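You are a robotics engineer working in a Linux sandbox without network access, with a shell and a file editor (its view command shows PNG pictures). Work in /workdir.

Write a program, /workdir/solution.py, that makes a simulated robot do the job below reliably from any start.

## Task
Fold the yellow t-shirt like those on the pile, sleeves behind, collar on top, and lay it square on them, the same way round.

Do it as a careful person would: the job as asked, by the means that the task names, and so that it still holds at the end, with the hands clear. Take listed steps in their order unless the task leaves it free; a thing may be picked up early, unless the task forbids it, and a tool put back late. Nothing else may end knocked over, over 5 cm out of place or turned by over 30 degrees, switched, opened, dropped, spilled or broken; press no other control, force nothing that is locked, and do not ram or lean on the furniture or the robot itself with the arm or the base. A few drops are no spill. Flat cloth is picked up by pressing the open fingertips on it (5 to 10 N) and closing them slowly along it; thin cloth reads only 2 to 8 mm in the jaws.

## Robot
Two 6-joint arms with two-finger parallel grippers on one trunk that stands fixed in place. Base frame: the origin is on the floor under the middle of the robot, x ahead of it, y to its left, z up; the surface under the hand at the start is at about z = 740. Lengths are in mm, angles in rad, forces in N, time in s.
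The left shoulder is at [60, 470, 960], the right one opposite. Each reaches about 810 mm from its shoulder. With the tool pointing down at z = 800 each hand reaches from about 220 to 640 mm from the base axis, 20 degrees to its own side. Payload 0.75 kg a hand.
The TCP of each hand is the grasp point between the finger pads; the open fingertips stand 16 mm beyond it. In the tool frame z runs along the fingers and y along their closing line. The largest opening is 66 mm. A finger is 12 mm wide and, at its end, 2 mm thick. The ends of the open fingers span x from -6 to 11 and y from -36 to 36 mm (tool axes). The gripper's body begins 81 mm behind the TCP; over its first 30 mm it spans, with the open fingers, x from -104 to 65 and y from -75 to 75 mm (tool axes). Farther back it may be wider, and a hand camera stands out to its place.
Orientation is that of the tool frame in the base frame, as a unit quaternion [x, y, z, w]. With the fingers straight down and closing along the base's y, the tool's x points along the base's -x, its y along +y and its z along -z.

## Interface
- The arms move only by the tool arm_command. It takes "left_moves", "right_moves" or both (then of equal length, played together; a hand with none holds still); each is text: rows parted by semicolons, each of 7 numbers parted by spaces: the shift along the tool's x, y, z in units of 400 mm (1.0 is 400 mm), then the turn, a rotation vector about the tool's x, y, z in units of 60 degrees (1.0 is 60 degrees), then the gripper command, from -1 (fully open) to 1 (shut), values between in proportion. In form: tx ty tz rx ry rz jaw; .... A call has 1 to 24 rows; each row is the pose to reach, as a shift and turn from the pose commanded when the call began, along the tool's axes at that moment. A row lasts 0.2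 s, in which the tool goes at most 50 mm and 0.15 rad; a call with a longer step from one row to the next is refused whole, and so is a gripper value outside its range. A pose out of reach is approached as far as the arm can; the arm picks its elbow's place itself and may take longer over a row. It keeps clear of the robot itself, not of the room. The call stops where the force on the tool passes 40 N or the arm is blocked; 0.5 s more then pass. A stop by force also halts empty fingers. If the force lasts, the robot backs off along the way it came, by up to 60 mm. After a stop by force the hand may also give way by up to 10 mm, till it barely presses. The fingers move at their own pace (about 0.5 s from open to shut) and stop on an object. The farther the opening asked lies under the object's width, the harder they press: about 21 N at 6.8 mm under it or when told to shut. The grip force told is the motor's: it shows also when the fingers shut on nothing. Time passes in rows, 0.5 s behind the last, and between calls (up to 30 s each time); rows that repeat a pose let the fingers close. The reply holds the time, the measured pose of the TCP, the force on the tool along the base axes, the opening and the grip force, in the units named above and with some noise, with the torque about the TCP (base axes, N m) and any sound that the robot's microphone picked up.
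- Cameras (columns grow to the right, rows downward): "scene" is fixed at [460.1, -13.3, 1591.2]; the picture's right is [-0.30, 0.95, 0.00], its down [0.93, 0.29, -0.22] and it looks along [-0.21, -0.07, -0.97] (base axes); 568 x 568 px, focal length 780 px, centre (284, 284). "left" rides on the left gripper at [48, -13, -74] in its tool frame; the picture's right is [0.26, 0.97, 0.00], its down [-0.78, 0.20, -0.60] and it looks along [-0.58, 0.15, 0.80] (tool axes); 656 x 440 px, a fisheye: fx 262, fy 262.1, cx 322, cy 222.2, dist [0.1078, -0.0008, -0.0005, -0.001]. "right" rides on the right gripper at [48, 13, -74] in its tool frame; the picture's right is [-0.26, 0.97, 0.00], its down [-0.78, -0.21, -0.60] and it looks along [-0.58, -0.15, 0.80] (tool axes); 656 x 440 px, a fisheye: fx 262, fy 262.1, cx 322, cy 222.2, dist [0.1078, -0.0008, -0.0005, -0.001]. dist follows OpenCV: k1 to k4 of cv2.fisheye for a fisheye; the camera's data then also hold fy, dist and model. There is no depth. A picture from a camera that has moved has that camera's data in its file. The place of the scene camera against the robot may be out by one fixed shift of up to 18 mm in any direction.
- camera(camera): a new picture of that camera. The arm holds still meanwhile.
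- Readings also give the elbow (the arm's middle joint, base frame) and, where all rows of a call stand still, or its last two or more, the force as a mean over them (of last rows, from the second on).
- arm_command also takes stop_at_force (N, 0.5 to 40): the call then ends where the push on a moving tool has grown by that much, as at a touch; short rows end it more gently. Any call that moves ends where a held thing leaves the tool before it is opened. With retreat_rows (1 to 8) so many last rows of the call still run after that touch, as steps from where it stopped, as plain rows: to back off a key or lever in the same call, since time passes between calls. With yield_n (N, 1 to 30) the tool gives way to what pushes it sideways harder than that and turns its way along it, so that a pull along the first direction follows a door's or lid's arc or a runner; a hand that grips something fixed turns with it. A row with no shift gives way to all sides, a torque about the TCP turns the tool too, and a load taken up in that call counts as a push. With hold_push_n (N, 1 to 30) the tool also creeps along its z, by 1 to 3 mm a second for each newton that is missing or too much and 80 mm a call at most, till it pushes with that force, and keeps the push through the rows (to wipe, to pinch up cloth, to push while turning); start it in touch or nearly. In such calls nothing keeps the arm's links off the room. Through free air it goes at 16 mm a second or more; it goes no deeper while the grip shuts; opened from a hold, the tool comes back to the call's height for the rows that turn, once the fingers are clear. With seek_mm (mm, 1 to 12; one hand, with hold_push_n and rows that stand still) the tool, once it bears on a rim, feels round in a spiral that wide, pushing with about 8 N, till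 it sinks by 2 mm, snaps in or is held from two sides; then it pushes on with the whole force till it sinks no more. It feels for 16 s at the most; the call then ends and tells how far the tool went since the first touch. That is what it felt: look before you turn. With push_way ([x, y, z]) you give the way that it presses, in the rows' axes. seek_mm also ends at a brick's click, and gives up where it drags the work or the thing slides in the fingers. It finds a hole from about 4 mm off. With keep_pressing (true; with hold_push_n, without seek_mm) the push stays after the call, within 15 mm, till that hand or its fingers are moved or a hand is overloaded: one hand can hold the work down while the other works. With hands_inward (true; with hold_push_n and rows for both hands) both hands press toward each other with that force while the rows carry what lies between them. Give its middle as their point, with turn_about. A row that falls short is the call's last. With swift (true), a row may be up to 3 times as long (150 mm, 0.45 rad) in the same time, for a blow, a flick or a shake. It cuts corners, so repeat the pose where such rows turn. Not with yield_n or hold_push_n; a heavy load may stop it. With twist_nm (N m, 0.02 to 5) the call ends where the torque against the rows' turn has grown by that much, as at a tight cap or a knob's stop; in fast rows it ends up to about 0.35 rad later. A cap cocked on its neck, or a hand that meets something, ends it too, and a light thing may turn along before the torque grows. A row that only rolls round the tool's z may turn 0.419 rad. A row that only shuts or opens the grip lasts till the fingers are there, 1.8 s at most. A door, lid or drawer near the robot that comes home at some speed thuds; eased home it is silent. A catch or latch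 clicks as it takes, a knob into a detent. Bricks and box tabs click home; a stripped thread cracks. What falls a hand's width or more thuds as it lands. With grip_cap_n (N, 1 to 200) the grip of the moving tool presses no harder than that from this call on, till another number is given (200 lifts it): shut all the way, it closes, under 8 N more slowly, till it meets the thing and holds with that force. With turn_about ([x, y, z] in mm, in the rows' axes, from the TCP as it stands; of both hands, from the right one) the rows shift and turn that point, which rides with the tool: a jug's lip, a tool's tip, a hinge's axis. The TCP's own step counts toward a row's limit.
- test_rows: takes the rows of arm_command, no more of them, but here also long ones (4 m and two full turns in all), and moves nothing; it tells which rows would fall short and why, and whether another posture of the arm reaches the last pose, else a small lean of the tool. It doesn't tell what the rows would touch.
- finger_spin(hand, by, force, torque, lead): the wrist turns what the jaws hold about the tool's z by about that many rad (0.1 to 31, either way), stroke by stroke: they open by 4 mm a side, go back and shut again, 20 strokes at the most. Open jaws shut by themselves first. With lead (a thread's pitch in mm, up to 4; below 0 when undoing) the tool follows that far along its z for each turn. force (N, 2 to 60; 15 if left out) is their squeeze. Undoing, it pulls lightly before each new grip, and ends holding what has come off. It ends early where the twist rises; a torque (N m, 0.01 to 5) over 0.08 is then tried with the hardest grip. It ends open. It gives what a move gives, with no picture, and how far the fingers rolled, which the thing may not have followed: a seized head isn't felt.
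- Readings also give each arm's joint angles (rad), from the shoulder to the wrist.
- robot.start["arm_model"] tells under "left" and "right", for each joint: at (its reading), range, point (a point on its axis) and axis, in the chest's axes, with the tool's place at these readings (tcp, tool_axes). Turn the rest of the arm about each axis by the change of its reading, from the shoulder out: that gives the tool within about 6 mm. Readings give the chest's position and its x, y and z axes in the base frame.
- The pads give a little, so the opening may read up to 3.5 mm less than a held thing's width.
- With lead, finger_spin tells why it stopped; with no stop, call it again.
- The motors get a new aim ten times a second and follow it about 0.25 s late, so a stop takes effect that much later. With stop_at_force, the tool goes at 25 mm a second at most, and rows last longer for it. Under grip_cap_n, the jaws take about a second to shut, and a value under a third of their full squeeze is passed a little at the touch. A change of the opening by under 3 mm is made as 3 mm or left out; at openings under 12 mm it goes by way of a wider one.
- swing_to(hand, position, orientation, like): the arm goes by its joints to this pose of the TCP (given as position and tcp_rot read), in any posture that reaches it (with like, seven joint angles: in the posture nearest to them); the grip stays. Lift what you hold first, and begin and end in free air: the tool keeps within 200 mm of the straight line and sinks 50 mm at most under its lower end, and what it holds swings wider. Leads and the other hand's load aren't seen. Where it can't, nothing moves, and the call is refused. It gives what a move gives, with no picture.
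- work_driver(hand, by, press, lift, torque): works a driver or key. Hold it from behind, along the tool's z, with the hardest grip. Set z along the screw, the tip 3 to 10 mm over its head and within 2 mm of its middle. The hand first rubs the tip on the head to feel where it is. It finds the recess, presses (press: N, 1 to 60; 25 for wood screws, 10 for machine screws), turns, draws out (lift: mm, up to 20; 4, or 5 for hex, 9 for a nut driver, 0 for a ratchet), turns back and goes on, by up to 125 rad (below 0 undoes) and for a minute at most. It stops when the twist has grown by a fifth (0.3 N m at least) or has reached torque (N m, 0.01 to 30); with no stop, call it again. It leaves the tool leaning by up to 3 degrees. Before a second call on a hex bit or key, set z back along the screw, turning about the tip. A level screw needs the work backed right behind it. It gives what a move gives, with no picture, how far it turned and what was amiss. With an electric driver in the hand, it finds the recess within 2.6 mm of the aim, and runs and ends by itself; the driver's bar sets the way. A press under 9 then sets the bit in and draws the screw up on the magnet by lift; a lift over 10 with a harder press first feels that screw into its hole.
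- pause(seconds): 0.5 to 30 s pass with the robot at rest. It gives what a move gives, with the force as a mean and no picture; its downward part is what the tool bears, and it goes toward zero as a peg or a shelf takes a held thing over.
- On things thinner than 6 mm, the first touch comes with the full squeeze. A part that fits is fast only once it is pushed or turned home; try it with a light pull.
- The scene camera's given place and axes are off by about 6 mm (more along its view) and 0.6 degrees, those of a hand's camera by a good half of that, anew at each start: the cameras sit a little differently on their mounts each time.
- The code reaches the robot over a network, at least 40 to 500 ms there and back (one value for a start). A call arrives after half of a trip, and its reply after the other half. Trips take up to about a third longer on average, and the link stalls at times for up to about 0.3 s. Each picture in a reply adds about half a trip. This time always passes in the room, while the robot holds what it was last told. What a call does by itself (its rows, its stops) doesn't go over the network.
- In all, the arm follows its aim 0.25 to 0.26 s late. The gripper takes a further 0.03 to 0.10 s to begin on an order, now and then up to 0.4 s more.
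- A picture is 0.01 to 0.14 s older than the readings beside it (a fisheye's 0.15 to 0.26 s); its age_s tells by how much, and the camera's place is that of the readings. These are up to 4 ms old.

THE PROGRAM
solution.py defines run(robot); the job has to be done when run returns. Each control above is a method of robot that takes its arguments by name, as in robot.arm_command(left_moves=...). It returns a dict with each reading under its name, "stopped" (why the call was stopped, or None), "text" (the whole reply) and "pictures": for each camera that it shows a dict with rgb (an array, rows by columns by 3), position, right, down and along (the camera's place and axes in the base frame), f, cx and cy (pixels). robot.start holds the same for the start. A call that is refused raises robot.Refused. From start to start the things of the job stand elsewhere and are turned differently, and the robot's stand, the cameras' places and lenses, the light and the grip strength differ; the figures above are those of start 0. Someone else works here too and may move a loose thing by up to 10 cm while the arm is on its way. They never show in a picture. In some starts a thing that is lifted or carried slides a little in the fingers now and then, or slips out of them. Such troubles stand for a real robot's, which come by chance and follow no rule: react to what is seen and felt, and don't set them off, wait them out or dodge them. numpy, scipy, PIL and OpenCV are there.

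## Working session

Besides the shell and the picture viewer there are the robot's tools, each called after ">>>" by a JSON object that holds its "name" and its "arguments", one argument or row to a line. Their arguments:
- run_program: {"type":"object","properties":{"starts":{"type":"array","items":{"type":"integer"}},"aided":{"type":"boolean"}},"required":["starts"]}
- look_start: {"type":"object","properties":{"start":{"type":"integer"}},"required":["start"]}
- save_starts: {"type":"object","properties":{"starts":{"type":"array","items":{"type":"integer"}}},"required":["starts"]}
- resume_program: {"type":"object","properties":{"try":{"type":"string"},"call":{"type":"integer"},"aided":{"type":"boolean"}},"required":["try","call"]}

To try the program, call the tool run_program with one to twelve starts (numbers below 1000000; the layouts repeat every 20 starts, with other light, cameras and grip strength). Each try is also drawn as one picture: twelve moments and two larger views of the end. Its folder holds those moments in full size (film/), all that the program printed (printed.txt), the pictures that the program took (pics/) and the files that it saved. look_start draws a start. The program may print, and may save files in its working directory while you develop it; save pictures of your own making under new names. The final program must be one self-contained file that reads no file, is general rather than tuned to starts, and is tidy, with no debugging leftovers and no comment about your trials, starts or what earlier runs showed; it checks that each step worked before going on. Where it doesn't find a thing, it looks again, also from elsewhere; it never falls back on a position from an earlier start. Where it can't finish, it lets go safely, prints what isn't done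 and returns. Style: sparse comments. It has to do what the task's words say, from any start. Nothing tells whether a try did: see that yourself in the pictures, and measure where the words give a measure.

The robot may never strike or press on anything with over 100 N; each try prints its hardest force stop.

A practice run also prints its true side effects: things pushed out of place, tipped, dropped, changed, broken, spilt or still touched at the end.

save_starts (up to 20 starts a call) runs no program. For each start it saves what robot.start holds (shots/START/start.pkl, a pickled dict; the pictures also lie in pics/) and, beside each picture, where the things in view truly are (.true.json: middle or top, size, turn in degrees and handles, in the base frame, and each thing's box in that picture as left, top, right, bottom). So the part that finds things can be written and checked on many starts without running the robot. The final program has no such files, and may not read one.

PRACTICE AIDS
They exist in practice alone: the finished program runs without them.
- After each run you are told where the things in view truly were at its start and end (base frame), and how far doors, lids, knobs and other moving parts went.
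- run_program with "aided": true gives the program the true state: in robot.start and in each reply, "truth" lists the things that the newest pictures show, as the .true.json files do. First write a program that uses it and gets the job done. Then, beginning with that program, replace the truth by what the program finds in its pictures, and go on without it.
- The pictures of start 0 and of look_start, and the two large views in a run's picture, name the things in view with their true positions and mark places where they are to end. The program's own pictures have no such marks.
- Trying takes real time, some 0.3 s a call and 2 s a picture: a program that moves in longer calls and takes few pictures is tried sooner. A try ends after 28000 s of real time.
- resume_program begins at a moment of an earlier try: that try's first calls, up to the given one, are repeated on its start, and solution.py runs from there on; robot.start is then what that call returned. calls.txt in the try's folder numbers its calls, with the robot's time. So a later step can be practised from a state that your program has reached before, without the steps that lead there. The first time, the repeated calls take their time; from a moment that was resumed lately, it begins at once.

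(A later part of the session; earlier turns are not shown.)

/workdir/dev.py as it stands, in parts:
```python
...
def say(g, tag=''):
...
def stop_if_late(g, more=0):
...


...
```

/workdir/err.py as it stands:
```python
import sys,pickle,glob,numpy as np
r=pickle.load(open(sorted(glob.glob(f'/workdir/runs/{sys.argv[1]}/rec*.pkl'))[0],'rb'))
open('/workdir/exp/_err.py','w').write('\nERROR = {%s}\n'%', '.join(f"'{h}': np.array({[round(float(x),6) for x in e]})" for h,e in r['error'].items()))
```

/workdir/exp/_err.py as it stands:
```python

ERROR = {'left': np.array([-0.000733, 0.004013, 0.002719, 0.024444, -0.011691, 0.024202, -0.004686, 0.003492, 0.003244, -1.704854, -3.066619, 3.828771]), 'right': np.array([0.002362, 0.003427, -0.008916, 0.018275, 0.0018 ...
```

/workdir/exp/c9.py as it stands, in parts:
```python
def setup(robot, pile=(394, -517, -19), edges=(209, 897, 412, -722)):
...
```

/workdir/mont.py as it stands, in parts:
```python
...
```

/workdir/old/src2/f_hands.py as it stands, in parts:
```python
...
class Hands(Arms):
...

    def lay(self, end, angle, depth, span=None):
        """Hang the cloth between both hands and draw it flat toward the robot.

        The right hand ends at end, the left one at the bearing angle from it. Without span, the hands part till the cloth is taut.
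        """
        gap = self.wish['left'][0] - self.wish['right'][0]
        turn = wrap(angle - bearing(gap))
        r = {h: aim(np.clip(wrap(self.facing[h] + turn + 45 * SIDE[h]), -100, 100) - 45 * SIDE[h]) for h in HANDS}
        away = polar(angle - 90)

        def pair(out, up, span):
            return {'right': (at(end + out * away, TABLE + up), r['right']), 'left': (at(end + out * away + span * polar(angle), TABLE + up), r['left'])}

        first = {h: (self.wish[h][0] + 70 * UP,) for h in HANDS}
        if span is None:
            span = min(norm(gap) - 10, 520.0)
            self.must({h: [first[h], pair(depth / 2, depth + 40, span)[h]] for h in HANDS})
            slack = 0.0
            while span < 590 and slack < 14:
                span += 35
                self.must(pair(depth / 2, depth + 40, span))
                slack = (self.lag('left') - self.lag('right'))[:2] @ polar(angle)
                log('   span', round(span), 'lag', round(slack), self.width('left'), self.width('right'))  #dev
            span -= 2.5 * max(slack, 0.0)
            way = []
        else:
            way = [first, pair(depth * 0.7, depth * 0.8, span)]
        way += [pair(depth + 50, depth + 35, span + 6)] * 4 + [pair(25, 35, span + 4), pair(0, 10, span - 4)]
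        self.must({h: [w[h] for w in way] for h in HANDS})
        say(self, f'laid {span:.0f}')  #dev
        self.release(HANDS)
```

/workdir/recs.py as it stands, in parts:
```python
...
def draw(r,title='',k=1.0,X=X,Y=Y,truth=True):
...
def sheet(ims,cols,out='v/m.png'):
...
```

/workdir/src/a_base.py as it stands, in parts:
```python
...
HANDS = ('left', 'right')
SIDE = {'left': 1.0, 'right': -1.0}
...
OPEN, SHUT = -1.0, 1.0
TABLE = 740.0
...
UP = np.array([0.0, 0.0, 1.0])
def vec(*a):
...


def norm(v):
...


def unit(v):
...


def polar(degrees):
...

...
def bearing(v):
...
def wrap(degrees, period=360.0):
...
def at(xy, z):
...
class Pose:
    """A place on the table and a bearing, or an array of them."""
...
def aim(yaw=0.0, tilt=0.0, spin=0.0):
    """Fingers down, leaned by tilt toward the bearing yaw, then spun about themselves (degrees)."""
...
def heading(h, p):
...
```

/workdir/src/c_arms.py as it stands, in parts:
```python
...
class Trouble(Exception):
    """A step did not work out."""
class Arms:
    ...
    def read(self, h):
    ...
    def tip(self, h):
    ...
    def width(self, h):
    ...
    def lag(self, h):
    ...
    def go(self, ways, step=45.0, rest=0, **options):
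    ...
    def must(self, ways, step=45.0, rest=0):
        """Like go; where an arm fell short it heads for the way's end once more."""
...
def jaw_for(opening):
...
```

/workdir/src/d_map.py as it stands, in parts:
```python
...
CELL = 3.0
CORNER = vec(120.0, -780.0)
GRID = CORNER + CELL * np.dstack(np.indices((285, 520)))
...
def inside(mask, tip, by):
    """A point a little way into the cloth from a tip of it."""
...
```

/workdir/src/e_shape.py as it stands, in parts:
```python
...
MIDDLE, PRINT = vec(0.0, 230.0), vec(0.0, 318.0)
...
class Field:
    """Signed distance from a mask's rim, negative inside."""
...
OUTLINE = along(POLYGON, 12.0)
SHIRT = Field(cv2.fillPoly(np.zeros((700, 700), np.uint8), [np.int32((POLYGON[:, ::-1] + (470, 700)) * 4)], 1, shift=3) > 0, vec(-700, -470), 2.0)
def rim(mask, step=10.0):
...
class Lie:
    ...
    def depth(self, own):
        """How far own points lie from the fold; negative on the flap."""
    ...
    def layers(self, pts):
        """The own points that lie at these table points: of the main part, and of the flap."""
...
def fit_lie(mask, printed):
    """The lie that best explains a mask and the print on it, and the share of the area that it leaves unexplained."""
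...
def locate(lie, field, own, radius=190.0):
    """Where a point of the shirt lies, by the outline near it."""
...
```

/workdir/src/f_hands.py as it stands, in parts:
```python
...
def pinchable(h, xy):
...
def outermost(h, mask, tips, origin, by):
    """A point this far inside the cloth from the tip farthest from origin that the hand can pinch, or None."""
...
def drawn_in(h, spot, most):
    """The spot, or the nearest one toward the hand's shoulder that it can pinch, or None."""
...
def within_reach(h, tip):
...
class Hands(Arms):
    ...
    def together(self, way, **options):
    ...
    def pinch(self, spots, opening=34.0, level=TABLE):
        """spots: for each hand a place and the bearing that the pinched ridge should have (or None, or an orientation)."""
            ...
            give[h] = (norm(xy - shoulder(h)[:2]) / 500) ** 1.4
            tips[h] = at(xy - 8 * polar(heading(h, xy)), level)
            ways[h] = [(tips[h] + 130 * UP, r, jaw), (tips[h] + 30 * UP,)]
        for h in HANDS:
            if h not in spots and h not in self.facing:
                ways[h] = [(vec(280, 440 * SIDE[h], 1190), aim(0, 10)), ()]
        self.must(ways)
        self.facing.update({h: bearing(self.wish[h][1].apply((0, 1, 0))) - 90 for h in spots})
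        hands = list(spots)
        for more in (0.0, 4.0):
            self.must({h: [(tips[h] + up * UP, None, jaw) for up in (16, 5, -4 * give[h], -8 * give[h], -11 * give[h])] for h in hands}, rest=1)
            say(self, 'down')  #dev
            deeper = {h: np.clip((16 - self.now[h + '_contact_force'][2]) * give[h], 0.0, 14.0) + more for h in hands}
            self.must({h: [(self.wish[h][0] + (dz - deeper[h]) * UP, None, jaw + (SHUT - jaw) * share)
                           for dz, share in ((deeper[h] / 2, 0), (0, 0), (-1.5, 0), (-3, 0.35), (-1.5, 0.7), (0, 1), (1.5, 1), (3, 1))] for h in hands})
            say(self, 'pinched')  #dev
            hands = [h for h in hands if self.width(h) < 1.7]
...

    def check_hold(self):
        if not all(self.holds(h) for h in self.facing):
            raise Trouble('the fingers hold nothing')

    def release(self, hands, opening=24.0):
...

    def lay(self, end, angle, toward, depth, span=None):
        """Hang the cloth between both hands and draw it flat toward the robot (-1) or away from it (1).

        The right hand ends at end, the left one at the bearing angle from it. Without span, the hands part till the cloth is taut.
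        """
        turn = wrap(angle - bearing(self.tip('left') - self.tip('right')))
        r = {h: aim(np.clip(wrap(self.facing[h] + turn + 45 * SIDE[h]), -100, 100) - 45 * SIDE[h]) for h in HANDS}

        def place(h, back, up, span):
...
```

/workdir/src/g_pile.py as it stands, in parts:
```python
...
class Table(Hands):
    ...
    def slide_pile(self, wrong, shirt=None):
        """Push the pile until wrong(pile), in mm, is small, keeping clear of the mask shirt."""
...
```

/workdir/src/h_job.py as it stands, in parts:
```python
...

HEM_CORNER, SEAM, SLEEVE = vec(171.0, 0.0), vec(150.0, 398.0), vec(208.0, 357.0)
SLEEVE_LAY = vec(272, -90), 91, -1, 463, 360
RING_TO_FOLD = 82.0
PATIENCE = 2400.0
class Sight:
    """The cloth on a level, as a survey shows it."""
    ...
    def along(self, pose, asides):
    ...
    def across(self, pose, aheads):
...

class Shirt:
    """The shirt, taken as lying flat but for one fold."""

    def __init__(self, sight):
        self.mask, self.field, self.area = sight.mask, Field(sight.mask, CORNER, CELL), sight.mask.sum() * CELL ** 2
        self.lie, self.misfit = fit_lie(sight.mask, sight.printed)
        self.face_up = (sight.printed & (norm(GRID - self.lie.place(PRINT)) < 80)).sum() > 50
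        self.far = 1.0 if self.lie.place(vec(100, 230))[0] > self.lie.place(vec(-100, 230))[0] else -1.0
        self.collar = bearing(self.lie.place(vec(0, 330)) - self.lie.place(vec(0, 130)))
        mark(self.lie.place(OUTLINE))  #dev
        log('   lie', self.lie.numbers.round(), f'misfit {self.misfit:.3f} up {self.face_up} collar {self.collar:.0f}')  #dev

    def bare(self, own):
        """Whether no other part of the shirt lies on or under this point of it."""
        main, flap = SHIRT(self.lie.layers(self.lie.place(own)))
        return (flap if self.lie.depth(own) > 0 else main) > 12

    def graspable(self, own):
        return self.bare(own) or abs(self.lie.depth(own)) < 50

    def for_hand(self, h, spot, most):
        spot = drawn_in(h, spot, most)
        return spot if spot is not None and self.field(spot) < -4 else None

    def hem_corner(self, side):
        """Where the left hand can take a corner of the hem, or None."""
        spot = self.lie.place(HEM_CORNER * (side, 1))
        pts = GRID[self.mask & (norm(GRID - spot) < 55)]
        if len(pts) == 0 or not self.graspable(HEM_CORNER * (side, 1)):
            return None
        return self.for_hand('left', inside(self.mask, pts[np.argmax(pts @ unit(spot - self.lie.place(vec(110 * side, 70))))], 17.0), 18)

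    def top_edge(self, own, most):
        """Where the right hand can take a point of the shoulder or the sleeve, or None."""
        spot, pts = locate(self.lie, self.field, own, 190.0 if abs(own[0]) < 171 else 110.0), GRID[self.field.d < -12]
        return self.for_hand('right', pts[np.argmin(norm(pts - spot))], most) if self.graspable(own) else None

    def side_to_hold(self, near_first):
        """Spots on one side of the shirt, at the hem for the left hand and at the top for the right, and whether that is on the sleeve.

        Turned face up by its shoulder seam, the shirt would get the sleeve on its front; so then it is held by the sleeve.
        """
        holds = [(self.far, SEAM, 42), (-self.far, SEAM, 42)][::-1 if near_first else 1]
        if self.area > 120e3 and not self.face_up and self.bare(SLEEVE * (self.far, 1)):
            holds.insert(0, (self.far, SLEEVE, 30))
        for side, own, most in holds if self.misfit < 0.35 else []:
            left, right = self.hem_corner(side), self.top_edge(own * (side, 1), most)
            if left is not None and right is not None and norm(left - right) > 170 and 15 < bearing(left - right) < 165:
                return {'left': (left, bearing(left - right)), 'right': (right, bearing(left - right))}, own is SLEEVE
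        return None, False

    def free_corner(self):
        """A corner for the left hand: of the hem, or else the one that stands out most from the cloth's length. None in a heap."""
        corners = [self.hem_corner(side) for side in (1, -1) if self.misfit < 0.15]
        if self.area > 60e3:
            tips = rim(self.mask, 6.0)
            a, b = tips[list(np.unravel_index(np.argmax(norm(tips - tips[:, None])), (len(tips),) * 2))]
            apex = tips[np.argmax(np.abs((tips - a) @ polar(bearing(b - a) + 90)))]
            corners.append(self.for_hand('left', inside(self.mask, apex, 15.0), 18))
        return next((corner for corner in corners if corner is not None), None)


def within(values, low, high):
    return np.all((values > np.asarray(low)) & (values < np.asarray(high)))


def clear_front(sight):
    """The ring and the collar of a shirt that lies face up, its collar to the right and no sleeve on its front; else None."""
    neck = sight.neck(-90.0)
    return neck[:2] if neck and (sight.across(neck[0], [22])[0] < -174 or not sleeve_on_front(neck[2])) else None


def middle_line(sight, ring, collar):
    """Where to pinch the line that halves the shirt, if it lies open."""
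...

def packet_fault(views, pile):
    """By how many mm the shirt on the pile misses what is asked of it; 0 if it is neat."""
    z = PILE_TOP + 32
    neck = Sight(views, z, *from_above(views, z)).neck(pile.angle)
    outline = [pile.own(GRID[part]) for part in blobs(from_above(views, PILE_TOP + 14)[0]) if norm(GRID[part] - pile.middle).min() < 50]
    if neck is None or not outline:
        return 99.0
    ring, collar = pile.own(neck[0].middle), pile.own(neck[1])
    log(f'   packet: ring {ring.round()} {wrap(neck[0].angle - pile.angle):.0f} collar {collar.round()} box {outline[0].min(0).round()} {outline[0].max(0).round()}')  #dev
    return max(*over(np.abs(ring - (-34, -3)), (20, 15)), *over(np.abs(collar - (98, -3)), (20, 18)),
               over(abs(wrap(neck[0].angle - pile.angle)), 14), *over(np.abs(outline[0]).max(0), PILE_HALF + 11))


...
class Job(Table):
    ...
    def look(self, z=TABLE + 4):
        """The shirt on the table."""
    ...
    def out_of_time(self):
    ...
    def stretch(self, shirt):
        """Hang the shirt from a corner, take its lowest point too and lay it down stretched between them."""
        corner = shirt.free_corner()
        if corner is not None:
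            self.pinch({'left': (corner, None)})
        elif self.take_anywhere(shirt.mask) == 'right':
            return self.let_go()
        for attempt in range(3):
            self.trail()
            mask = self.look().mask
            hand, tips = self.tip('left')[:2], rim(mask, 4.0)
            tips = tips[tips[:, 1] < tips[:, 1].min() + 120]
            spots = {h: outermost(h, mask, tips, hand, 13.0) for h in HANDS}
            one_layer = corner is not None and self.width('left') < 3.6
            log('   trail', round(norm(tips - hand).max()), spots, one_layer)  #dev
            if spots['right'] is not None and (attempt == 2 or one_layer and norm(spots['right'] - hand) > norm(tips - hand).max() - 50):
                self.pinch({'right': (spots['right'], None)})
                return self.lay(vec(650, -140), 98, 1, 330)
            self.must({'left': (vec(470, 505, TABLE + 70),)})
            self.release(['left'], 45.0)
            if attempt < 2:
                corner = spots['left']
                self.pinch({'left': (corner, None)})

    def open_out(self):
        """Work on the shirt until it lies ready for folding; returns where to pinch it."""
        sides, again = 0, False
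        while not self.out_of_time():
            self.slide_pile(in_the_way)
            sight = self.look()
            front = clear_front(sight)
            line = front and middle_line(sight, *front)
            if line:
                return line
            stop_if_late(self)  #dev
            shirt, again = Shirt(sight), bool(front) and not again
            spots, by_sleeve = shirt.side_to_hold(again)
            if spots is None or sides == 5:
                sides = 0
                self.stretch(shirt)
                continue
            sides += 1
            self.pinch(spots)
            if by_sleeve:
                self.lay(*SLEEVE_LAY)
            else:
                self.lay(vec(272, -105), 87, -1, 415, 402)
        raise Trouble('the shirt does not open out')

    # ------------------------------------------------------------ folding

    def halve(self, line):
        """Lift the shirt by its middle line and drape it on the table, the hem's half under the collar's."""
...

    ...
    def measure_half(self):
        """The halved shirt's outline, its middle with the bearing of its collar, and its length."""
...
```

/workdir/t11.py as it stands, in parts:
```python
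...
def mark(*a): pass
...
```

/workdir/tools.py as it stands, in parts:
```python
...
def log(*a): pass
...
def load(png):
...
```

```bash
cd /workdir && cat >> pstat.py <<'EOF'
print('radial')
for lo,hi in ((200,400),(400,480),(480,560),(560,620),(620,670),(670,760)):
    R=[r for r in rows if lo<=r[0]<hi and r[7][0] in 'wS']
    A=[]
    for r in R:
        u=r[3][:2]-(60,470 if r[2]=='l' else -470); u/=np.linalg.norm(u)
        A.append((r[4][:2]@u,r[4][2],r[5][:2]@u,r[5][2]))
    A=np.array(A); c=np.linalg.lstsq(np.c_[A[:,:2]],A[:,2],rcond=None)[0]
    print(lo,hi,'d_rad',np.percentile(A[:,0],[10,50,90]).round(1),'F_rad',np.percentile(A[:,2],[10,50,90]).round(),'F_rad=',c.round(2),'null ratio',round(-c[1]/c[0],2))
EOF
python pstat.py 046 048 | sed -n '/radial/,$p'; grep -h -B8 "ODD.*\(left\|leaves\|held\)" runs/048_*/log.txt | grep -E "pinched|ODD|trail " | cut -c1-200; python - <<'EOF'
import pickle,glob
s=pickle.load(open(glob.glob('/workdir/shots/*/start.pkl')[0],'rb'))
print(s['arm_model']['left']['range'], s['arm_model']['right']['range'])
EOF
```

```text
radial
200 400 d_rad [4.9 6.3 8.2] F_rad [-10.  -2.   0.] F_rad= [ 0.76 -0.77] null ratio 1.01
400 480 d_rad [1.9 5.3 8.2] F_rad [-8. -4. -1.] F_rad= [ 0.14 -0.36] null ratio 2.62
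480 560 d_rad [1.6 5.7 8.1] F_rad [-12.  -5.   0.] F_rad= [ 0.64 -0.54] null ratio 0.84
560 620 d_rad [3.1 6.4 8.3] F_rad [-15.  -9.   1.] F_rad= [ 1.29 -0.8 ] null ratio 0.62
620 670 d_rad [ 4.8  7.4 12.5] F_rad [-16. -12.   7.] F_rad= [ 1.8  -0.93] null ratio 0.52
670 760 d_rad [ 6.2  9.2 11.4] F_rad [-18. -13.  -9.] F_rad= [ 0.98 -0.8 ] null ratio 0.82
   trail 429 {'left': array([349.06281956,  96.96117643]), 'right': array([349.06281956,  96.96117643])} True
[148.1 1000s] pinched | l [471 495 930] d[1 1 1] F[-2 -1  2] w1.9 | r [341  99 743] d[-4  9 16] F[-6 -5 14] w4.6
   ODD stopped in row 1 (right hand): the held thing left the tool; the commanded pose is now the {'stopped in row 1 (right hand)': 'the held thing left the tool; the commanded pose is now the measure
   trail 157 {'left': array([539.03892635, 630.78492494]), 'right': None} False
[393.0 2414s] pinched | l [532 638 742] d[ 0 10 11] F[-7  4 16] w0.0 | r [ 278 -441 1188] d[-2 -1 -2] F[3 0 4] w0.0
   ODD stopped in row 6 (left hand): the force on the tool passed its limit at 40 N (the readings {'stopped in row 6 (left hand)': 'the force on the tool passed its limit at 40 N (the readings are fro
[198.3 1191s] pinched | l [587  35 749] d[ 7 -9 23] F[ 0  1 12] w3.5 | r [307  72 740] d[ 5  9 19] F[-1 -2 11] w1.9
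   ODD None {'right hand out of reach, approached as far as the arm can': 'row 3 (row 3: the arm would meet the other arm; short by 14.0 mm and 0.052 rad)'}
   ODD None {'left hand out of reach, approached as far as the arm can': 'row 2 (row 2: the arm would meet the other arm; short by 14.0 mm and 0.035 rad)'}
[99.8 602s] pinched | l [471 492 932] d[ 1 -2  2] F[ 0 -1  0] w3.1 | r [449  99 750] d[ 4 11 24] F[-2  1 13] w6.4
   ODD stopped in row 1 (right hand): the held thing left the tool; the commanded pose is now the {'stopped in row 1 (right hand)': 'the held thing left the tool; the commanded pose is now the measure
[106.7 619s] pinched | l [469 493 929] d[-1 -1 -1] F[-1  0  1] w3.3 | r [430 145 749] d[ 4 12 26] F[ 4  7 10] w4.6
   ODD stopped in row 1 (right hand): the held thing left the tool; the commanded pose is now the {'stopped in row 1 (right hand)': 'the held thing left the tool; the commanded pose is now the measure
[194.7 1427s] pinched | l [464 501 934] d[-6  6  4] F[-1  0  2] w3.3 | r [416 125 748] d[12  7 23] F[-4 -3 11] w4.0
   ODD stopped in row 1 (right hand): the held thing left the tool; the commanded pose is now the {'stopped in row 1 (right hand)': 'the held thing left the tool; the commanded pose is now the measure
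   trail 421 {'left': array([355.26450878,  97.95928423]), 'right': array([355.26450878,  97.95928423])} True
[100.9 600s] pinched | l [470 490 931] d[ 0 -5  1] F[-1  0  1] w3.0 | r [357 101 744] d[ 5 10 23] F[ 0 -1 12] w5.0
   ODD stopped in row 1 (right hand): the held thing left the tool; the commanded pose is now the {'stopped in row 1 (right hand)': 'the held thing left the tool; the commanded pose is now the measure
[[-3.05433, 3.05433], [-1.81514, 1.22173], [0.0, 0.0], [0.03491, 3.10669], [-3.05433, 3.05433], [-1.8326, 2.19911], [-3.05433, 3.05433]] [[-3.05433, 3.05433], [-1.81514, 1.22173], [0.0, 0.0], [0.03491, 3.10669], [-3.05433, 3.05433], [-1.8326, 2.19911], [-3.05433, 3.05433]]
```

```bash
cd /workdir && cp -r src old/src048
python - <<'EOF'
import re
p='/workdir/src/h_job.py'; s=open(p).read()
s=s.replace('''HEM_CORNER, SEAM, SLEEVE = vec(171.0, 0.0), vec(150.0, 398.0), vec(208.0, 357.0)
SLEEVE_LAY = vec(272, -90), 91, -1, 463, 360
''','''CUFF, SHOULDER = vec(265.0, 331.0), vec(189.0, 365.0)
''')
a=s.index('class Shirt:'); b=s.index('def within(')
s=s[:a]+'''class Shirt:
    """The shirt, taken as lying flat but for one fold."""

    def __init__(self, sight):
        self.mask, self.field, self.area = sight.mask, Field(sight.mask, CORNER, CELL), sight.mask.sum() * CELL ** 2
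        self.lie, self.misfit = fit_lie(sight.mask, sight.printed)
        shows = (sight.printed & (norm(GRID - self.lie.place(PRINT)) < 80)).sum() > 50
        # The side that has to hang from the left hand for the front to face the robot.
        self.left = -1.0 if shows == (self.lie.depth(PRINT) > 0) else 1.0
        mark(self.lie.place(OUTLINE))  #dev
        log('   lie', self.lie.numbers.round(), f'misfit {self.misfit:.3f} shows {shows} left {self.left}')  #dev

    def graspable(self, own):
        """Whether no other part of the shirt lies on or under this point of it, but for a fold close by."""
        main, flap = SHIRT(self.lie.layers(self.lie.place(own)))
        return (flap if self.lie.depth(own) > 0 else main) > 12 or abs(self.lie.depth(own)) < 50

    def for_hand(self, h, spot, most):
        spot = drawn_in(h, spot, most)
        return spot if spot is not None and self.field(spot) < -4 else None

    def cuff(self, side):
        """Where the left hand can take a sleeve's end, or None."""
        spot = self.lie.place(CUFF * (side, 1))
        pts = GRID[self.mask & (norm(GRID - spot) < 45)]
        if len(pts) == 0 or not self.graspable(CUFF * (side, 1)):
            return None
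        return self.for_hand('left', inside(self.mask, pts[np.argmax(pts @ unit(spot - self.lie.place(vec(200 * side, 325))))], 19.0), 18)

    def shoulders(self):
        """Where to take the shoulders so that the front will face the robot, or None."""
        spots, deep = {}, GRID[self.field.d < -18]
        for h in HANDS:
            own = SHOULDER * (SIDE[h] * self.left, 1)
            if self.misfit > 0.25 or not self.graspable(own):
                return None
            spots[h] = self.for_hand(h, deep[np.argmin(norm(deep - locate(self.lie, self.field, own, 150.0)))], 18)
            if spots[h] is None:
                return None
        line = spots['left'] - spots['right']
        return {h: (spots[h], bearing(line)) for h in HANDS} if norm(line) > 200 and 15 < bearing(line) < 165 else None

    def free_corner(self):
        """A corner for the left hand: a sleeve's end, or else the one that stands out most from the cloth's length. None in a heap."""
        corners = [self.cuff(side) for side in (self.left, -self.left) if self.misfit < 0.25]
        if self.area > 60e3:
            tips = rim(self.mask, 6.0)
            a, b = tips[list(np.unravel_index(np.argmax(norm(tips - tips[:, None])), (len(tips),) * 2))]
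            apex = tips[np.argmax(np.abs((tips - a) @ polar(bearing(b - a) + 90)))]
            corners.append(self.for_hand('left', inside(self.mask, apex, 19.0), 18))
        return next((corner for corner in corners if corner is not None), None)


'''+s[b:]
a=s.index('def clear_front('); b=s.index('def packet_fault(')
s=s[:a]+'''def middle_line(sight):
    """Where to pinch the line that halves the shirt, if it lies open and face up with its collar ahead; else None."""
    neck = sight.neck(0.0)
    if neck is None:
        return None
    ring, collar, shade = neck
    line = Pose(ring.place(-RING_TO_FOLD, 0), ring.angle + wrap(bearing(collar - ring.middle) - ring.angle) / 2)
    (right, right_sleeve), (left, left_sleeve) = sight.across(line, (0, 105))
    hem, top = sight.along(line, (-110, 0, 110))
    log(f'   flat? {line.angle:.0f} across {right:.0f} {left:.0f} sleeves {right_sleeve:.0f} {left_sleeve:.0f} hem {hem.round()} top {top.round()}')  #dev
    if not (abs(line.angle) < 25 and within(vec(-right, left), 135, 200) and min(-right_sleeve, left_sleeve) > 200
            and within(-hem, 205, 265) and within(top, 185, 245)):
        return None
    spots = {'left': line.place(0, min(left, 175) - 24), 'right': line.place(0, max(right, -175) + 28)}
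    return {h: (spots[h], line.angle + 90) for h in HANDS} if all(pinchable(h, spots[h]) for h in HANDS) else None


'''+s[b:]
a=s.index('    def open_out('); b=s.index('    # ------------------------------------------------------------ folding')
s=s[:a]+'''    def open_out(self):
        """Work on the shirt until it lies ready for folding; returns where to pinch it."""
        lays = 0
        while not self.out_of_time():
            self.slide_pile(in_the_way)
            sight = self.look()
            line = middle_line(sight)
            if line:
                return line
            stop_if_late(self)  #dev
            shirt = Shirt(sight)
            spots = shirt.shoulders() if lays < 2 else None
            if spots:
                lays += 1
                self.pinch(spots)
                self.lay(vec(628, -150), 86, SHOULDER[1] + 10, 2 * SHOULDER[0])
            else:
                lays = 0
                self.stretch(shirt)
        raise Trouble('the shirt does not open out')

'''+s[b:]
s=s.replace("spots = {h: outermost(h, mask, tips, hand, 13.0) for h in HANDS}","spots = {h: outermost(h, mask, tips, hand, 17.0 - 4 * SIDE[h]) for h in HANDS}")
s=s.replace("norm(tips - hand).max() - 50):","norm(tips - hand).max() - 55):")
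s=s.replace("return self.lay(vec(650, -140), 98, 1, 330)","return self.lay(vec(650, -140), 98, 330)")
open(p,'w').write(s)

p='/workdir/src/f_hands.py'; s=open(p).read()
a=s.index('        hands = list(spots)'); b=s.index('    def check_hold')
s=s[:a]+'''        hands, more = list(spots), 0.0

        def pressed(h, depth):
            return tips[h] - depth * UP - at(0.3 * max(depth, 0) * polar(heading(h, tips[h])), 0.0)

        for last in (False, True):
            done = self.go({h: [(pressed(h, depth), None, jaw) for depth in (-16, -5, 4 * give[h], 8 * give[h], 11 * give[h] + min(more, 0))] for h in hands}, rest=1)
            if done:
                say(self, 'down')  #dev
                force = {h: max(self.now[h + '_contact_force'][2], 0.7 * norm(self.now[h + '_contact_force'])) for h in hands}
                deeper = {h: np.clip((16 - force[h]) * give[h], -3.0, 14.0) + more for h in hands}
                done = self.go({h: [(pressed(h, 11 * give[h] + deeper[h] * part - ease), None, jaw + (SHUT - jaw) * share) for part, ease, share in
                                    ((0.5, 0, 0), (1, 0, 0), (1, -1.5, 0), (1, -3, 0.35), (1, -1.5, 0.7), (1, 0, 1), (1, 1.5, 1), (1, 3, 1))] for h in hands})
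                say(self, 'pinched')  #dev
            hands, more = [h for h in hands if not done or self.width(h) < 1.7], 4.0 if done else -5.0
            if last or not hands:
                break
            self.must({h: [(tips[h] + up * UP, None, jaw_for(max(14, self.width(h)))) for up in (2, 2, 30)] + [(None, None, jaw)] for h in hands})
        self.check_hold()

'''+s[b:]
a=s.index('    def lay(')
s=s[:a]+'''    def lay(self, end, angle, depth, span=None):
        """Hang the cloth between both hands and draw it flat away from the robot.

        The right hand ends at end, the left one at the bearing angle from it. Without span, the hands part till the cloth is taut.
        """
        turn = wrap(angle - bearing(self.tip('left') - self.tip('right')))
        r = {h: aim(np.clip(wrap(self.facing[h] + turn + 45 * SIDE[h]), -100, 100) - 45 * SIDE[h]) for h in HANDS}

        def place(h, back, up, span):
            return at(end - back * polar(angle - 90) + (h == 'left') * span * polar(angle), TABLE + up)

        def pair(back, up, span):
            return {h: (place(h, min(back, room[h], min(room.values()) + 60), up, span), r[h]) for h in HANDS}

        slack, top, full = min(self.span(), span or 520.0), depth + 35, depth + 50
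        room = {h: next((back for back in np.arange(full, 200, -5.0) if within_reach(h, place(h, back, top, span or 560.0))), 200.0) for h in HANDS}
        hang = pair(full, top, slack)
        self.together([{h: (self.wish[h][0] + 70 * UP,) for h in HANDS},
                       {h: (at((self.wish[h][0] + hang[h][0]) / 2, TABLE + 0.85 * depth), r[h]) for h in HANDS}, hang])
        twice = span is not None and TWICE
        if span is None:
            span, pull = slack, 0.0
            while span < 560 and pull < 13:
                span += 30
                self.must(pair(full, top, span))
                pull = (self.lag('left') - self.lag('right'))[:2] @ polar(angle)
                log('   span', round(span), 'lag', round(pull), self.width('left'), self.width('right'))  #dev
            span -= 1.5 * max(pull, 0.0)
        low = min(top, room['right'] + 5)
        down = [pair(full, top, span)] * 3 + [pair(full, low, span), pair(full - 110, low - 110, span)]
        # A flap that stays up in the first hanging is left lying by the second lift.
        first = down + [pair(100, 85, span)] * 2 + down[:2:-1] if twice else []
        self.together(first + down + [pair(40, 24, span), pair(12, 12, span), pair(0, 8, span - 18)])
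        say(self, f'laid {span:.0f} room {list(room.values())}')  #dev
        self.check_hold()
        self.release(HANDS)


TWICE = False
'''
open(p,'w').write(s)
EOF
cat dry4.py; cat t11.py; cat tools.py; cat prep.py; grep -n "^ *[0-9]" runs/048_start28/calls.txt | head -3; grep -n "look" runs/048_start28/log.txt | cut -c1-60 | head
```

```text
import mock,os,sys,numpy as np
os.makedirs('/tmp/mock',exist_ok=True); os.chdir('/tmp/mock'); os.system('rm -f log.txt rec*')
ns={}; exec(compile(open('/workdir/solution.py').read(),'solution.py','exec'),ns); globals().update({k:v for k,v in ns.items() if k[0]!='_'})
ns['record']=lambda *a,**k:None; ns['truth_of']=lambda *a:[]; ns['LATE']=9999
ns['Arms'].view=lambda s,h:None
ns['find_collar']=lambda sh:(vec(135,0),0.05); ns['shading']=lambda *a:None; ns['sleeve_on_front']=lambda s,n=[1,1,0,0,0,0,0,0,0,0,0,0,0,0,0,0,0]:n.pop(0)
def rect(c,a,l,w): return (np.abs((GRID-c)@frame(a).T)<(l/2,w/2)).all(-1)
def ring(P): return np.abs(off_ring(*np.moveaxis(P.own(GRID),-1,0)))<4
F=Pose(vec(288,160)+130*polar(45),-45)
half=rect(F.place(118,0),-45,236,340)|rect(F.place(110,0),-45,130,500)
def lay(own,end,angle,up):
    # flat shirt, near hold point own at end, hold line at bearing angle
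    a=angle-bearing(vec(own[0]-159,own[1]-12))-90; P=Pose(vec(0,0),a); P=Pose(end-P.place(own[1],-own[0]),a)
    o=P.own(GRID); m=(SHIRT(o[...,::-1])<0)&(-o[...,1]<own[0]+12)
    return m,(ring(Pose(P.place(318,0),a)) if up else no)
no=np.zeros(GRID.shape[:2],bool); tr=rect(vec(425,290),77,450,110)
diag=(Lie(321,59,98,607,130).distance(GRID)<0,no)
good=[lay(SEAM,vec(272,-105),87,0),lay(SLEEVE,vec(275,-95),92,1),(half,ring(Pose(F.place(82,0),-45))),(half,ring(Pose(F.place(82,0),-45)))]
seq=[(norm(GRID-(500,-260))<70,no),(norm(GRID-(450,50))<90,no),(tr,no),(tr,no),diag,lay(SEAM,vec(272,-105),87,1)]+good+[diag]+good
def look(s,z=0):
    s.survey(); log('look',len(seq)); return Sight(None,z,*seq.pop(0))
J=ns['Job']; J.look=look
def see(s,e):
    s.survey(); s.note_pile(e); log('  pile',e.middle.round(),round(e.angle))
J.see_pile=see
def cal(s): s.edges=vec(200,850,450,-700)
J.calibrate=cal
J.find_pile=lambda s:s.note_pile(Pile(vec(420,-480),10))
faults=[20,0,0]; ns['packet_fault']=lambda *a:faults.pop(0)
ns['from_above']=lambda *a:(no,no)
od=ns['Arms'].order
def order(s,h,tip,r):
    p,q=od(s,h,tip,r); d=norm(p+q.apply(16*UP)-tip)
    if d>18: log('   SHORT',h,tip.round(),round(d))
    return p,q
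ns['Arms'].order=order
if __name__=='__main__':
    m=mock.Mock(13); ns['run'](m); print(m.t,m.n)
from tools import *
import recs
from multiprocessing import Pool
def mark(*a): pass
import tools; tools.mark=mark
R=[r for k in sys.argv[1].split(',') for r in pickle.load(open(f'v/prep{k}.pkl','rb')) if r['tag']=='open' and int(sys.argv[2])<r['mask'].sum()*9e-3<=int(sys.argv[3])]
def one(r):
    s=Shirt(r['mask'],r['printed']); t=r['truth'][0]; T=np.array(t['own_corners']+[t['neck']])[:,:2]
    own=np.array([(171,0),(-171,0),(265,331),(-265,331),(0,454)],float); P=s.lie.place(own)
    err=min(np.mean(norm(P[o]-T)) for o in ([0,1,2,3,4],[1,0,3,2,4],[0,1,3,2,4],[1,0,2,3,4]))
    spots=Job.side_to_hold(None,s)
    r['marks']=[s.lie.place(OUTLINE)]+([spots[h][0] for h in HANDS] if spots else []); r['tag']=f'm{s.misfit:.2f} e{err:.0f} s{s.lie.numbers[0]%360:.0f}'
    return recs.draw(r,r['name'][1:],0.95,X=(220,780),Y=(-250,520))
with Pool(2) as P: ims=P.map(one,R)
print(len(ims)); recs.sheet(ims,8)
import json,glob,cv2,numpy as np,pickle,os,sys
np.set_printoptions(linewidth=200,suppress=True,legacy='1.25')
def log(*a): pass
for _f in sorted(glob.glob('/workdir/src/[a-y]_*.py')): exec(compile(open(_f).read(),_f,'exec'))
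from mont import mont
def ortho(v,z=741,x=(100,900),y=(-800,700),s=2.0,grid=True):
    X,Y=np.meshgrid(np.arange(x[1],x[0],-s),np.arange(y[1],y[0],-s),indexing='ij')
    px=v.pixel(np.stack([X,Y,np.full_like(X,z)],-1)).astype(np.float32)
    im=cv2.remap(v.rgb,px[...,0],px[...,1],cv2.INTER_LINEAR)[:,:,::-1].copy()
    if grid:
        for a in range(int(np.ceil(x[0]/100))*100,int(x[1]),100):
            for b in range(int(np.ceil(y[0]/100))*100,int(y[1]),100):
                cv2.circle(im,(int((y[1]-b)/s),int((x[1]-a)/s)),2 if b==0 or a==400 else 1,(0,0,255),-1)
    return im
def load(png):
    d=json.load(open(png[:-4]+'.json')); d['rgb']=cv2.imread(png)[:,:,::-1]
    h='left' if 'left' in os.path.basename(png) else 'right'; s=SIDE[h]
    A=Rot.from_matrix(np.array([d['right'],d['down'],d['along']]).T)
    M=Rot.from_matrix(np.array([[0.257*s,0.966,0],[-0.778,0.207*s,-0.596],[-0.576,0.153*s,0.803]]).T)
    R=A*M.inv(); p=np.array(d['position'])-R.apply([48.4,-13.3*s,-73.7])
    return View(d,h,(p,R))
def views_of(r):
    out=[]
    for d in r['views']:
        v=View.__new__(View); v.__dict__.update(d)
        v.cloth=yellow(v.rgb); v.clear=clear_of_fingers(v)
        red=cv2.GaussianBlur(v.rgb[...,0],(0,0),1.0)
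        dark=ndimage.binary_opening((red<0.3*np.percentile(red[v.clear],85))&~v.cloth,iterations=2)
        v.shown=np.uint8(v.clear&~ndimage.binary_dilation(dark,iterations=3)); out.append(v)
    return out
# prep.py RUN... : cache masks of open/half records with the current from_above
from tools import *
import recs
from multiprocessing import Pool
def one(d):
    out=[]; L=open(d+'/log.txt').read().splitlines()
    l=[x for x in L if x.startswith('pile [')][0]; n=[float(x) for x in l.replace('[',' ').replace(']',' ').split()[1:]]; pile=Pile(vec(*n[:2]),n[2])
    for i,r in enumerate(recs.load(d)):
        if r['tag']=='pile':
            q=r['marks'][0]; pile=Pile(q.mean(0),bearing(q[0]-q[3]))
        if r['tag'] in('open','half','flat'):
            m,p=from_above(views_of(r),748 if r['tag']=='half' else 744,pile.solid()); m=blobs(m,5000)[0]
            T=[t for t in r['truth'] if t['name']=='yellow t-shirt']
            out.append(dict(name=d[5:8]+'.'+d.split('start')[-1]+':'+str(i),tag=r['tag'],mask=m,printed=p&m,rgb=r['rgb'],truth=T,marks=[]))
    return out
if __name__=='__main__':
    for run in sys.argv[1:]:
        with Pool(2) as P: pickle.dump(sum(P.map(one,sorted(glob.glob(f'runs/{run}_*'))),[]),open(f'v/prep{run}.pkl','wb'))
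1:1 3.5 s arm_command
2:2 3.5 s camera
3:3 3.7 s camera
8:[51.3 120s] look 1 open area 29 | l [ 270  299 1233] d[ 0 
18:[77.4 342s] look 2 trail area 80 | l [473 495 931] d[ 3 -
27:[103.1 553s] look 3 trail area 69 | l [471 492 932] d[ 1 
39:[129.3 761s] look 4 open area 114 | l [ 271  296 1233] d[
49:[151.7 923s] look 5 trail area 86 | l [470 494 932] d[ 0 
62:[177.7 1126s] look 6 open area 114 | l [ 270  298 1233] d
72:[200.0 1290s] look 7 trail area 88 | l [468 493 931] d[-2
85:[226.2 1464s] look 8 open area 114 | l [ 270  295 1234] d
95:[248.4 1628s] look 9 trail area 89 | l [471 495 932] d[1 
108:[275.0 1806s] look 10 open area 127 | l [ 269  296 1231]
```

```bash
cd /workdir && ls v/prep*; (time python prep.py 048) 2>&1 | tail -4; cat > t11.py <<'EOF'
from tools import *
import recs
from multiprocessing import Pool
def mark(*a): pass
R=[r for k in sys.argv[1].split(',') for r in pickle.load(open(f'v/prep{k}.pkl','rb')) if r['tag']=='open' and int(sys.argv[2])<r['mask'].sum()*9e-3<=int(sys.argv[3])]
def one(r):
    s=Shirt(Sight(None,744,r['mask'],r['printed']))
    spots=s.shoulders(); c=s.free_corner()
    r['marks']=[s.lie.place(OUTLINE)]+([spots[h][0] for h in HANDS] if spots else [c] if c is not None else []); r['tag']=f'm{s.misfit:.2f} {s.left:.0f}'
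    return recs.draw(r,r['name'][1:],0.9,X=(220,780),Y=(-250,520))
with Pool(2) as P: ims=P.map(one,R)
print(len(ims)); recs.sheet(ims,8)
EOF
python t11.py 048,046 60 125
```

```text
v/prep026.pkl
v/prep046.pkl

real	0m13.046s
user	0m22.793s
sys	0m0.768smultiprocessing.pool.RemoteTraceback: 
"""
Traceback (most recent call last):
  File "/workdir/t11.py", line 7, in one
    s=Shirt(Sight(None,744,r['mask'],r['printed']))
  File "/workdir/src/h_job.py", line 44, in __init__
    mark(self.lie.place(OUTLINE))  #dev
    ^^^^
NameError: name 'mark' is not defined
"""

The above exception was the direct cause of the following exception:

Traceback (most recent call last):
  File "/workdir/t11.py", line 11, in <module>
    with Pool(2) as P: ims=P.map(one,R)
                           ~~~~~^^^^^^^
NameError: name 'mark' is not defined
```

View /workdir/v/m.png

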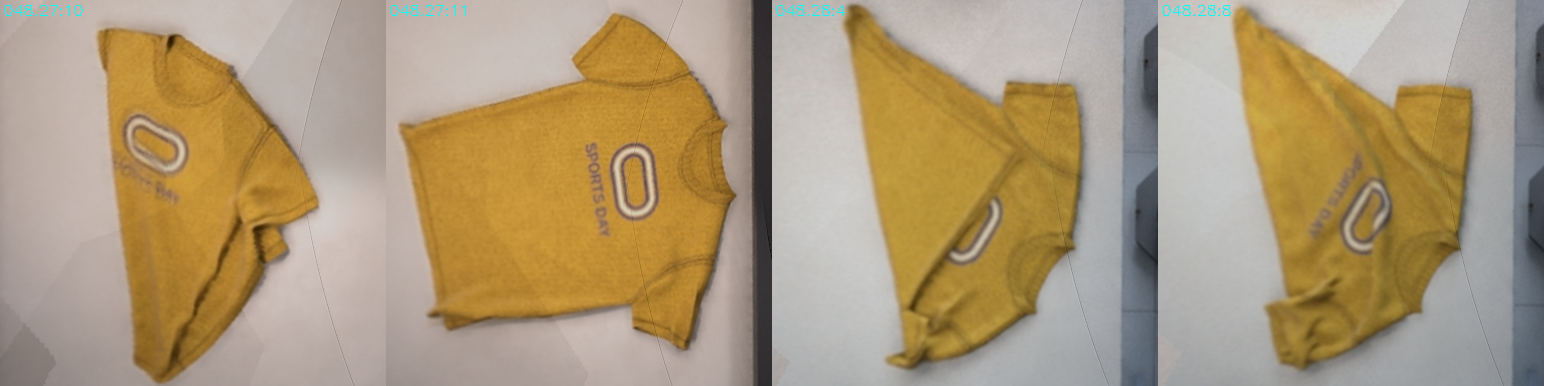

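```bash
cd /workdir && sed -i 's/^def log(\*a): pass/def log(*a): pass\ndef mark(*a): pass/' tools.py && python t11.py 048,046 60 125
```

```text
75
```

View /workdir/v/m.png

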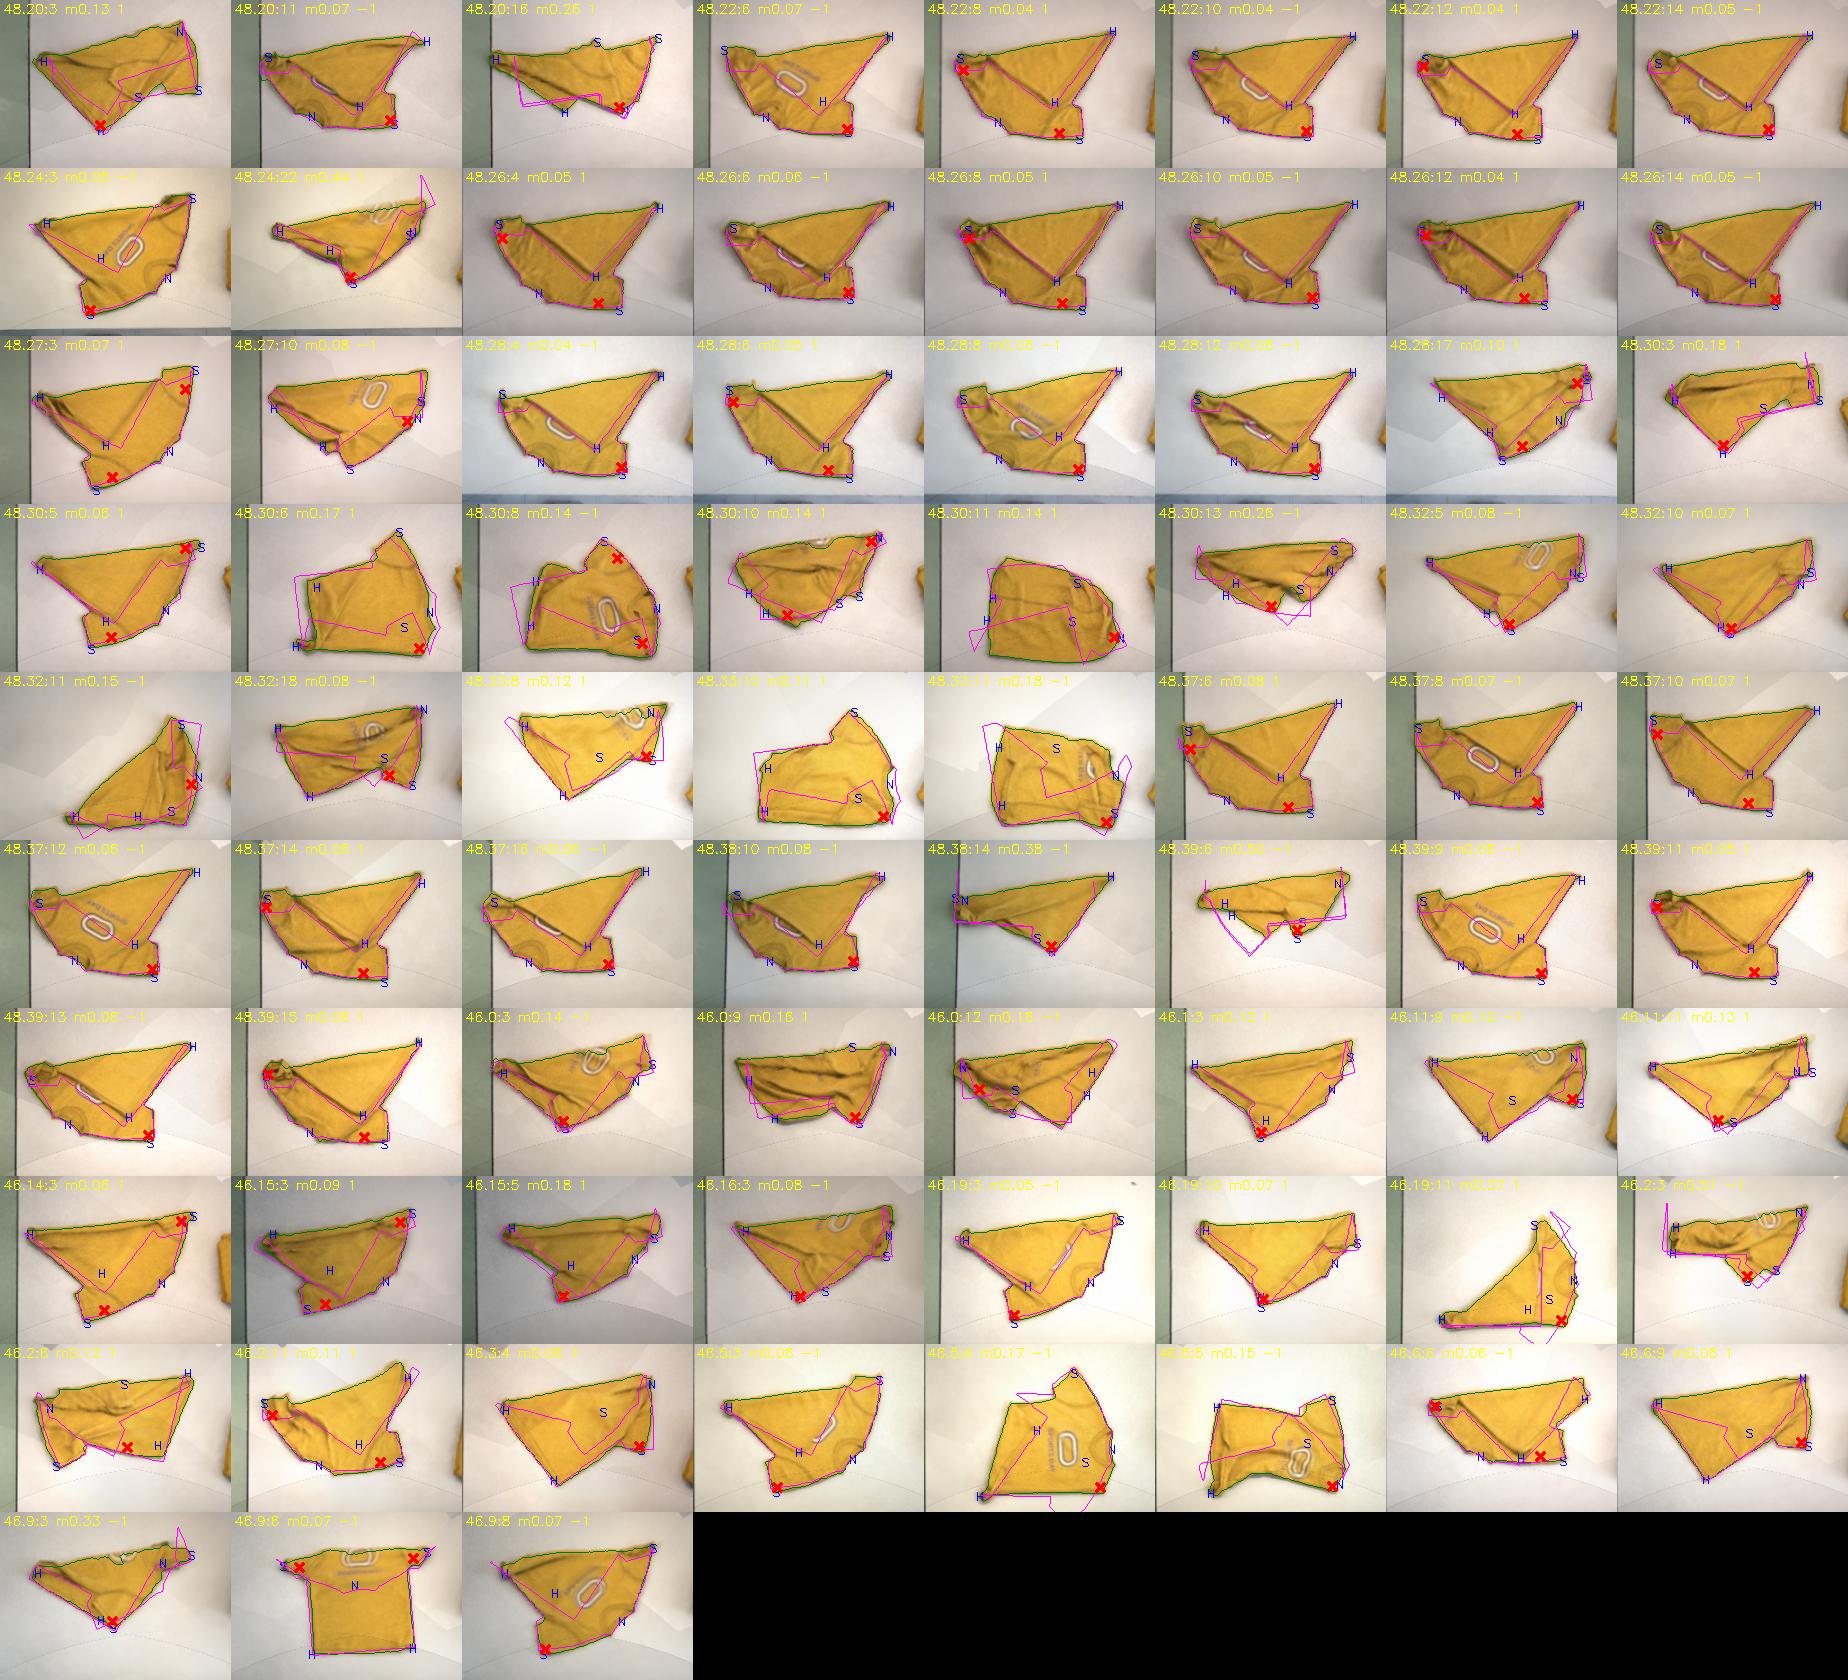

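```bash
cd /workdir && awk '$2>166 && $2<182' runs/048_start28/calls.txt | head -30; head -9 runs/048_start28/log.txt | cut -c1-150; python err.py 048_start28; cat > exp/x1.py <<'EOF'


def run(robot):
    g = setup(robot, PILE, EDGES)
    global SHOULDER, TWICE
    SHOULDER, TWICE = vec(*OWN), TWO
    sight = g.look()
    spots = Shirt(sight).shoulders()
    if RIDGE:
        spots = {h: (xy, a + RIDGE) for h, (xy, a) in spots.items()}
    g.pinch(spots)
    g.lay(vec(628, -150 + SHIFT), 86, SHOULDER[1] + 10, 2 * SHOULDER[0] + SLACK)
    line = middle_line(g.look())
    log('LINE', line)
    if line and ON:
        g.halve(line)
        g.measure_half()


EOF
cat exp/r39.py | head -30
```

```text
103 170.2 s arm_command
104 172.1 s arm_command
105 175.7 s arm_command
106 175.8 s camera
107 176.0 s camera
108 177.7 s arm_command
109 177.8 s camera
110 177.9 s camera
VARIANT 0
edges [ 249.  947.  567. -572.] [0.03 0.07] 76
pile [ 492. -320.] -9
   plan [[3.0, 50.02, -0.0, 41.72]] 16
[46.4 110s] pile [ 472. -355.] -20 fit 0.93 expected [ 480. -360.] -22 | l [ 270  296 1234] d[ 0 -4  0] F[ 4 -4 10] w0.0 | r [ 269 -392 1232] d[-1 -2 
     own [[450, 98, 742], [528, 103, 741], [527, -21, 741], [482, 162, 743]] neck [610, 12, 742] open 0.17 top 868.0
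      true pile [ 498. -317.] -6 lower [0. 0.] 0
[51.3 120s] look 1 open area 29 | l [ 270  299 1233] d[ 0 -1 -1] F[ 4 -5  9] w0.0 | r [ 270 -128 1229] d[ 0  3 -6] F[ 0  0 -4] w0.0
     own [[450, 98, 742], [528, 103, 741], [527, -21, 741], [482, 162, 743]] neck [610, 12, 742] open 0.17 top 868.0


def run(robot):
    g = setup(robot, (397, -521, -20))
    g.let_go()
    say(g, 'rested')
    log(g.now['text'][:600])
    real = middle_line
    calls = []

    def gate(sight):
        calls.append(1)
        line = real(sight)
        return line if len(calls) > 1 else None
    globals()['middle_line'] = gate
    globals()['LATE'] = g.now['clock'] + 75
    g.halve(g.open_out())
    g.measure_half()
```

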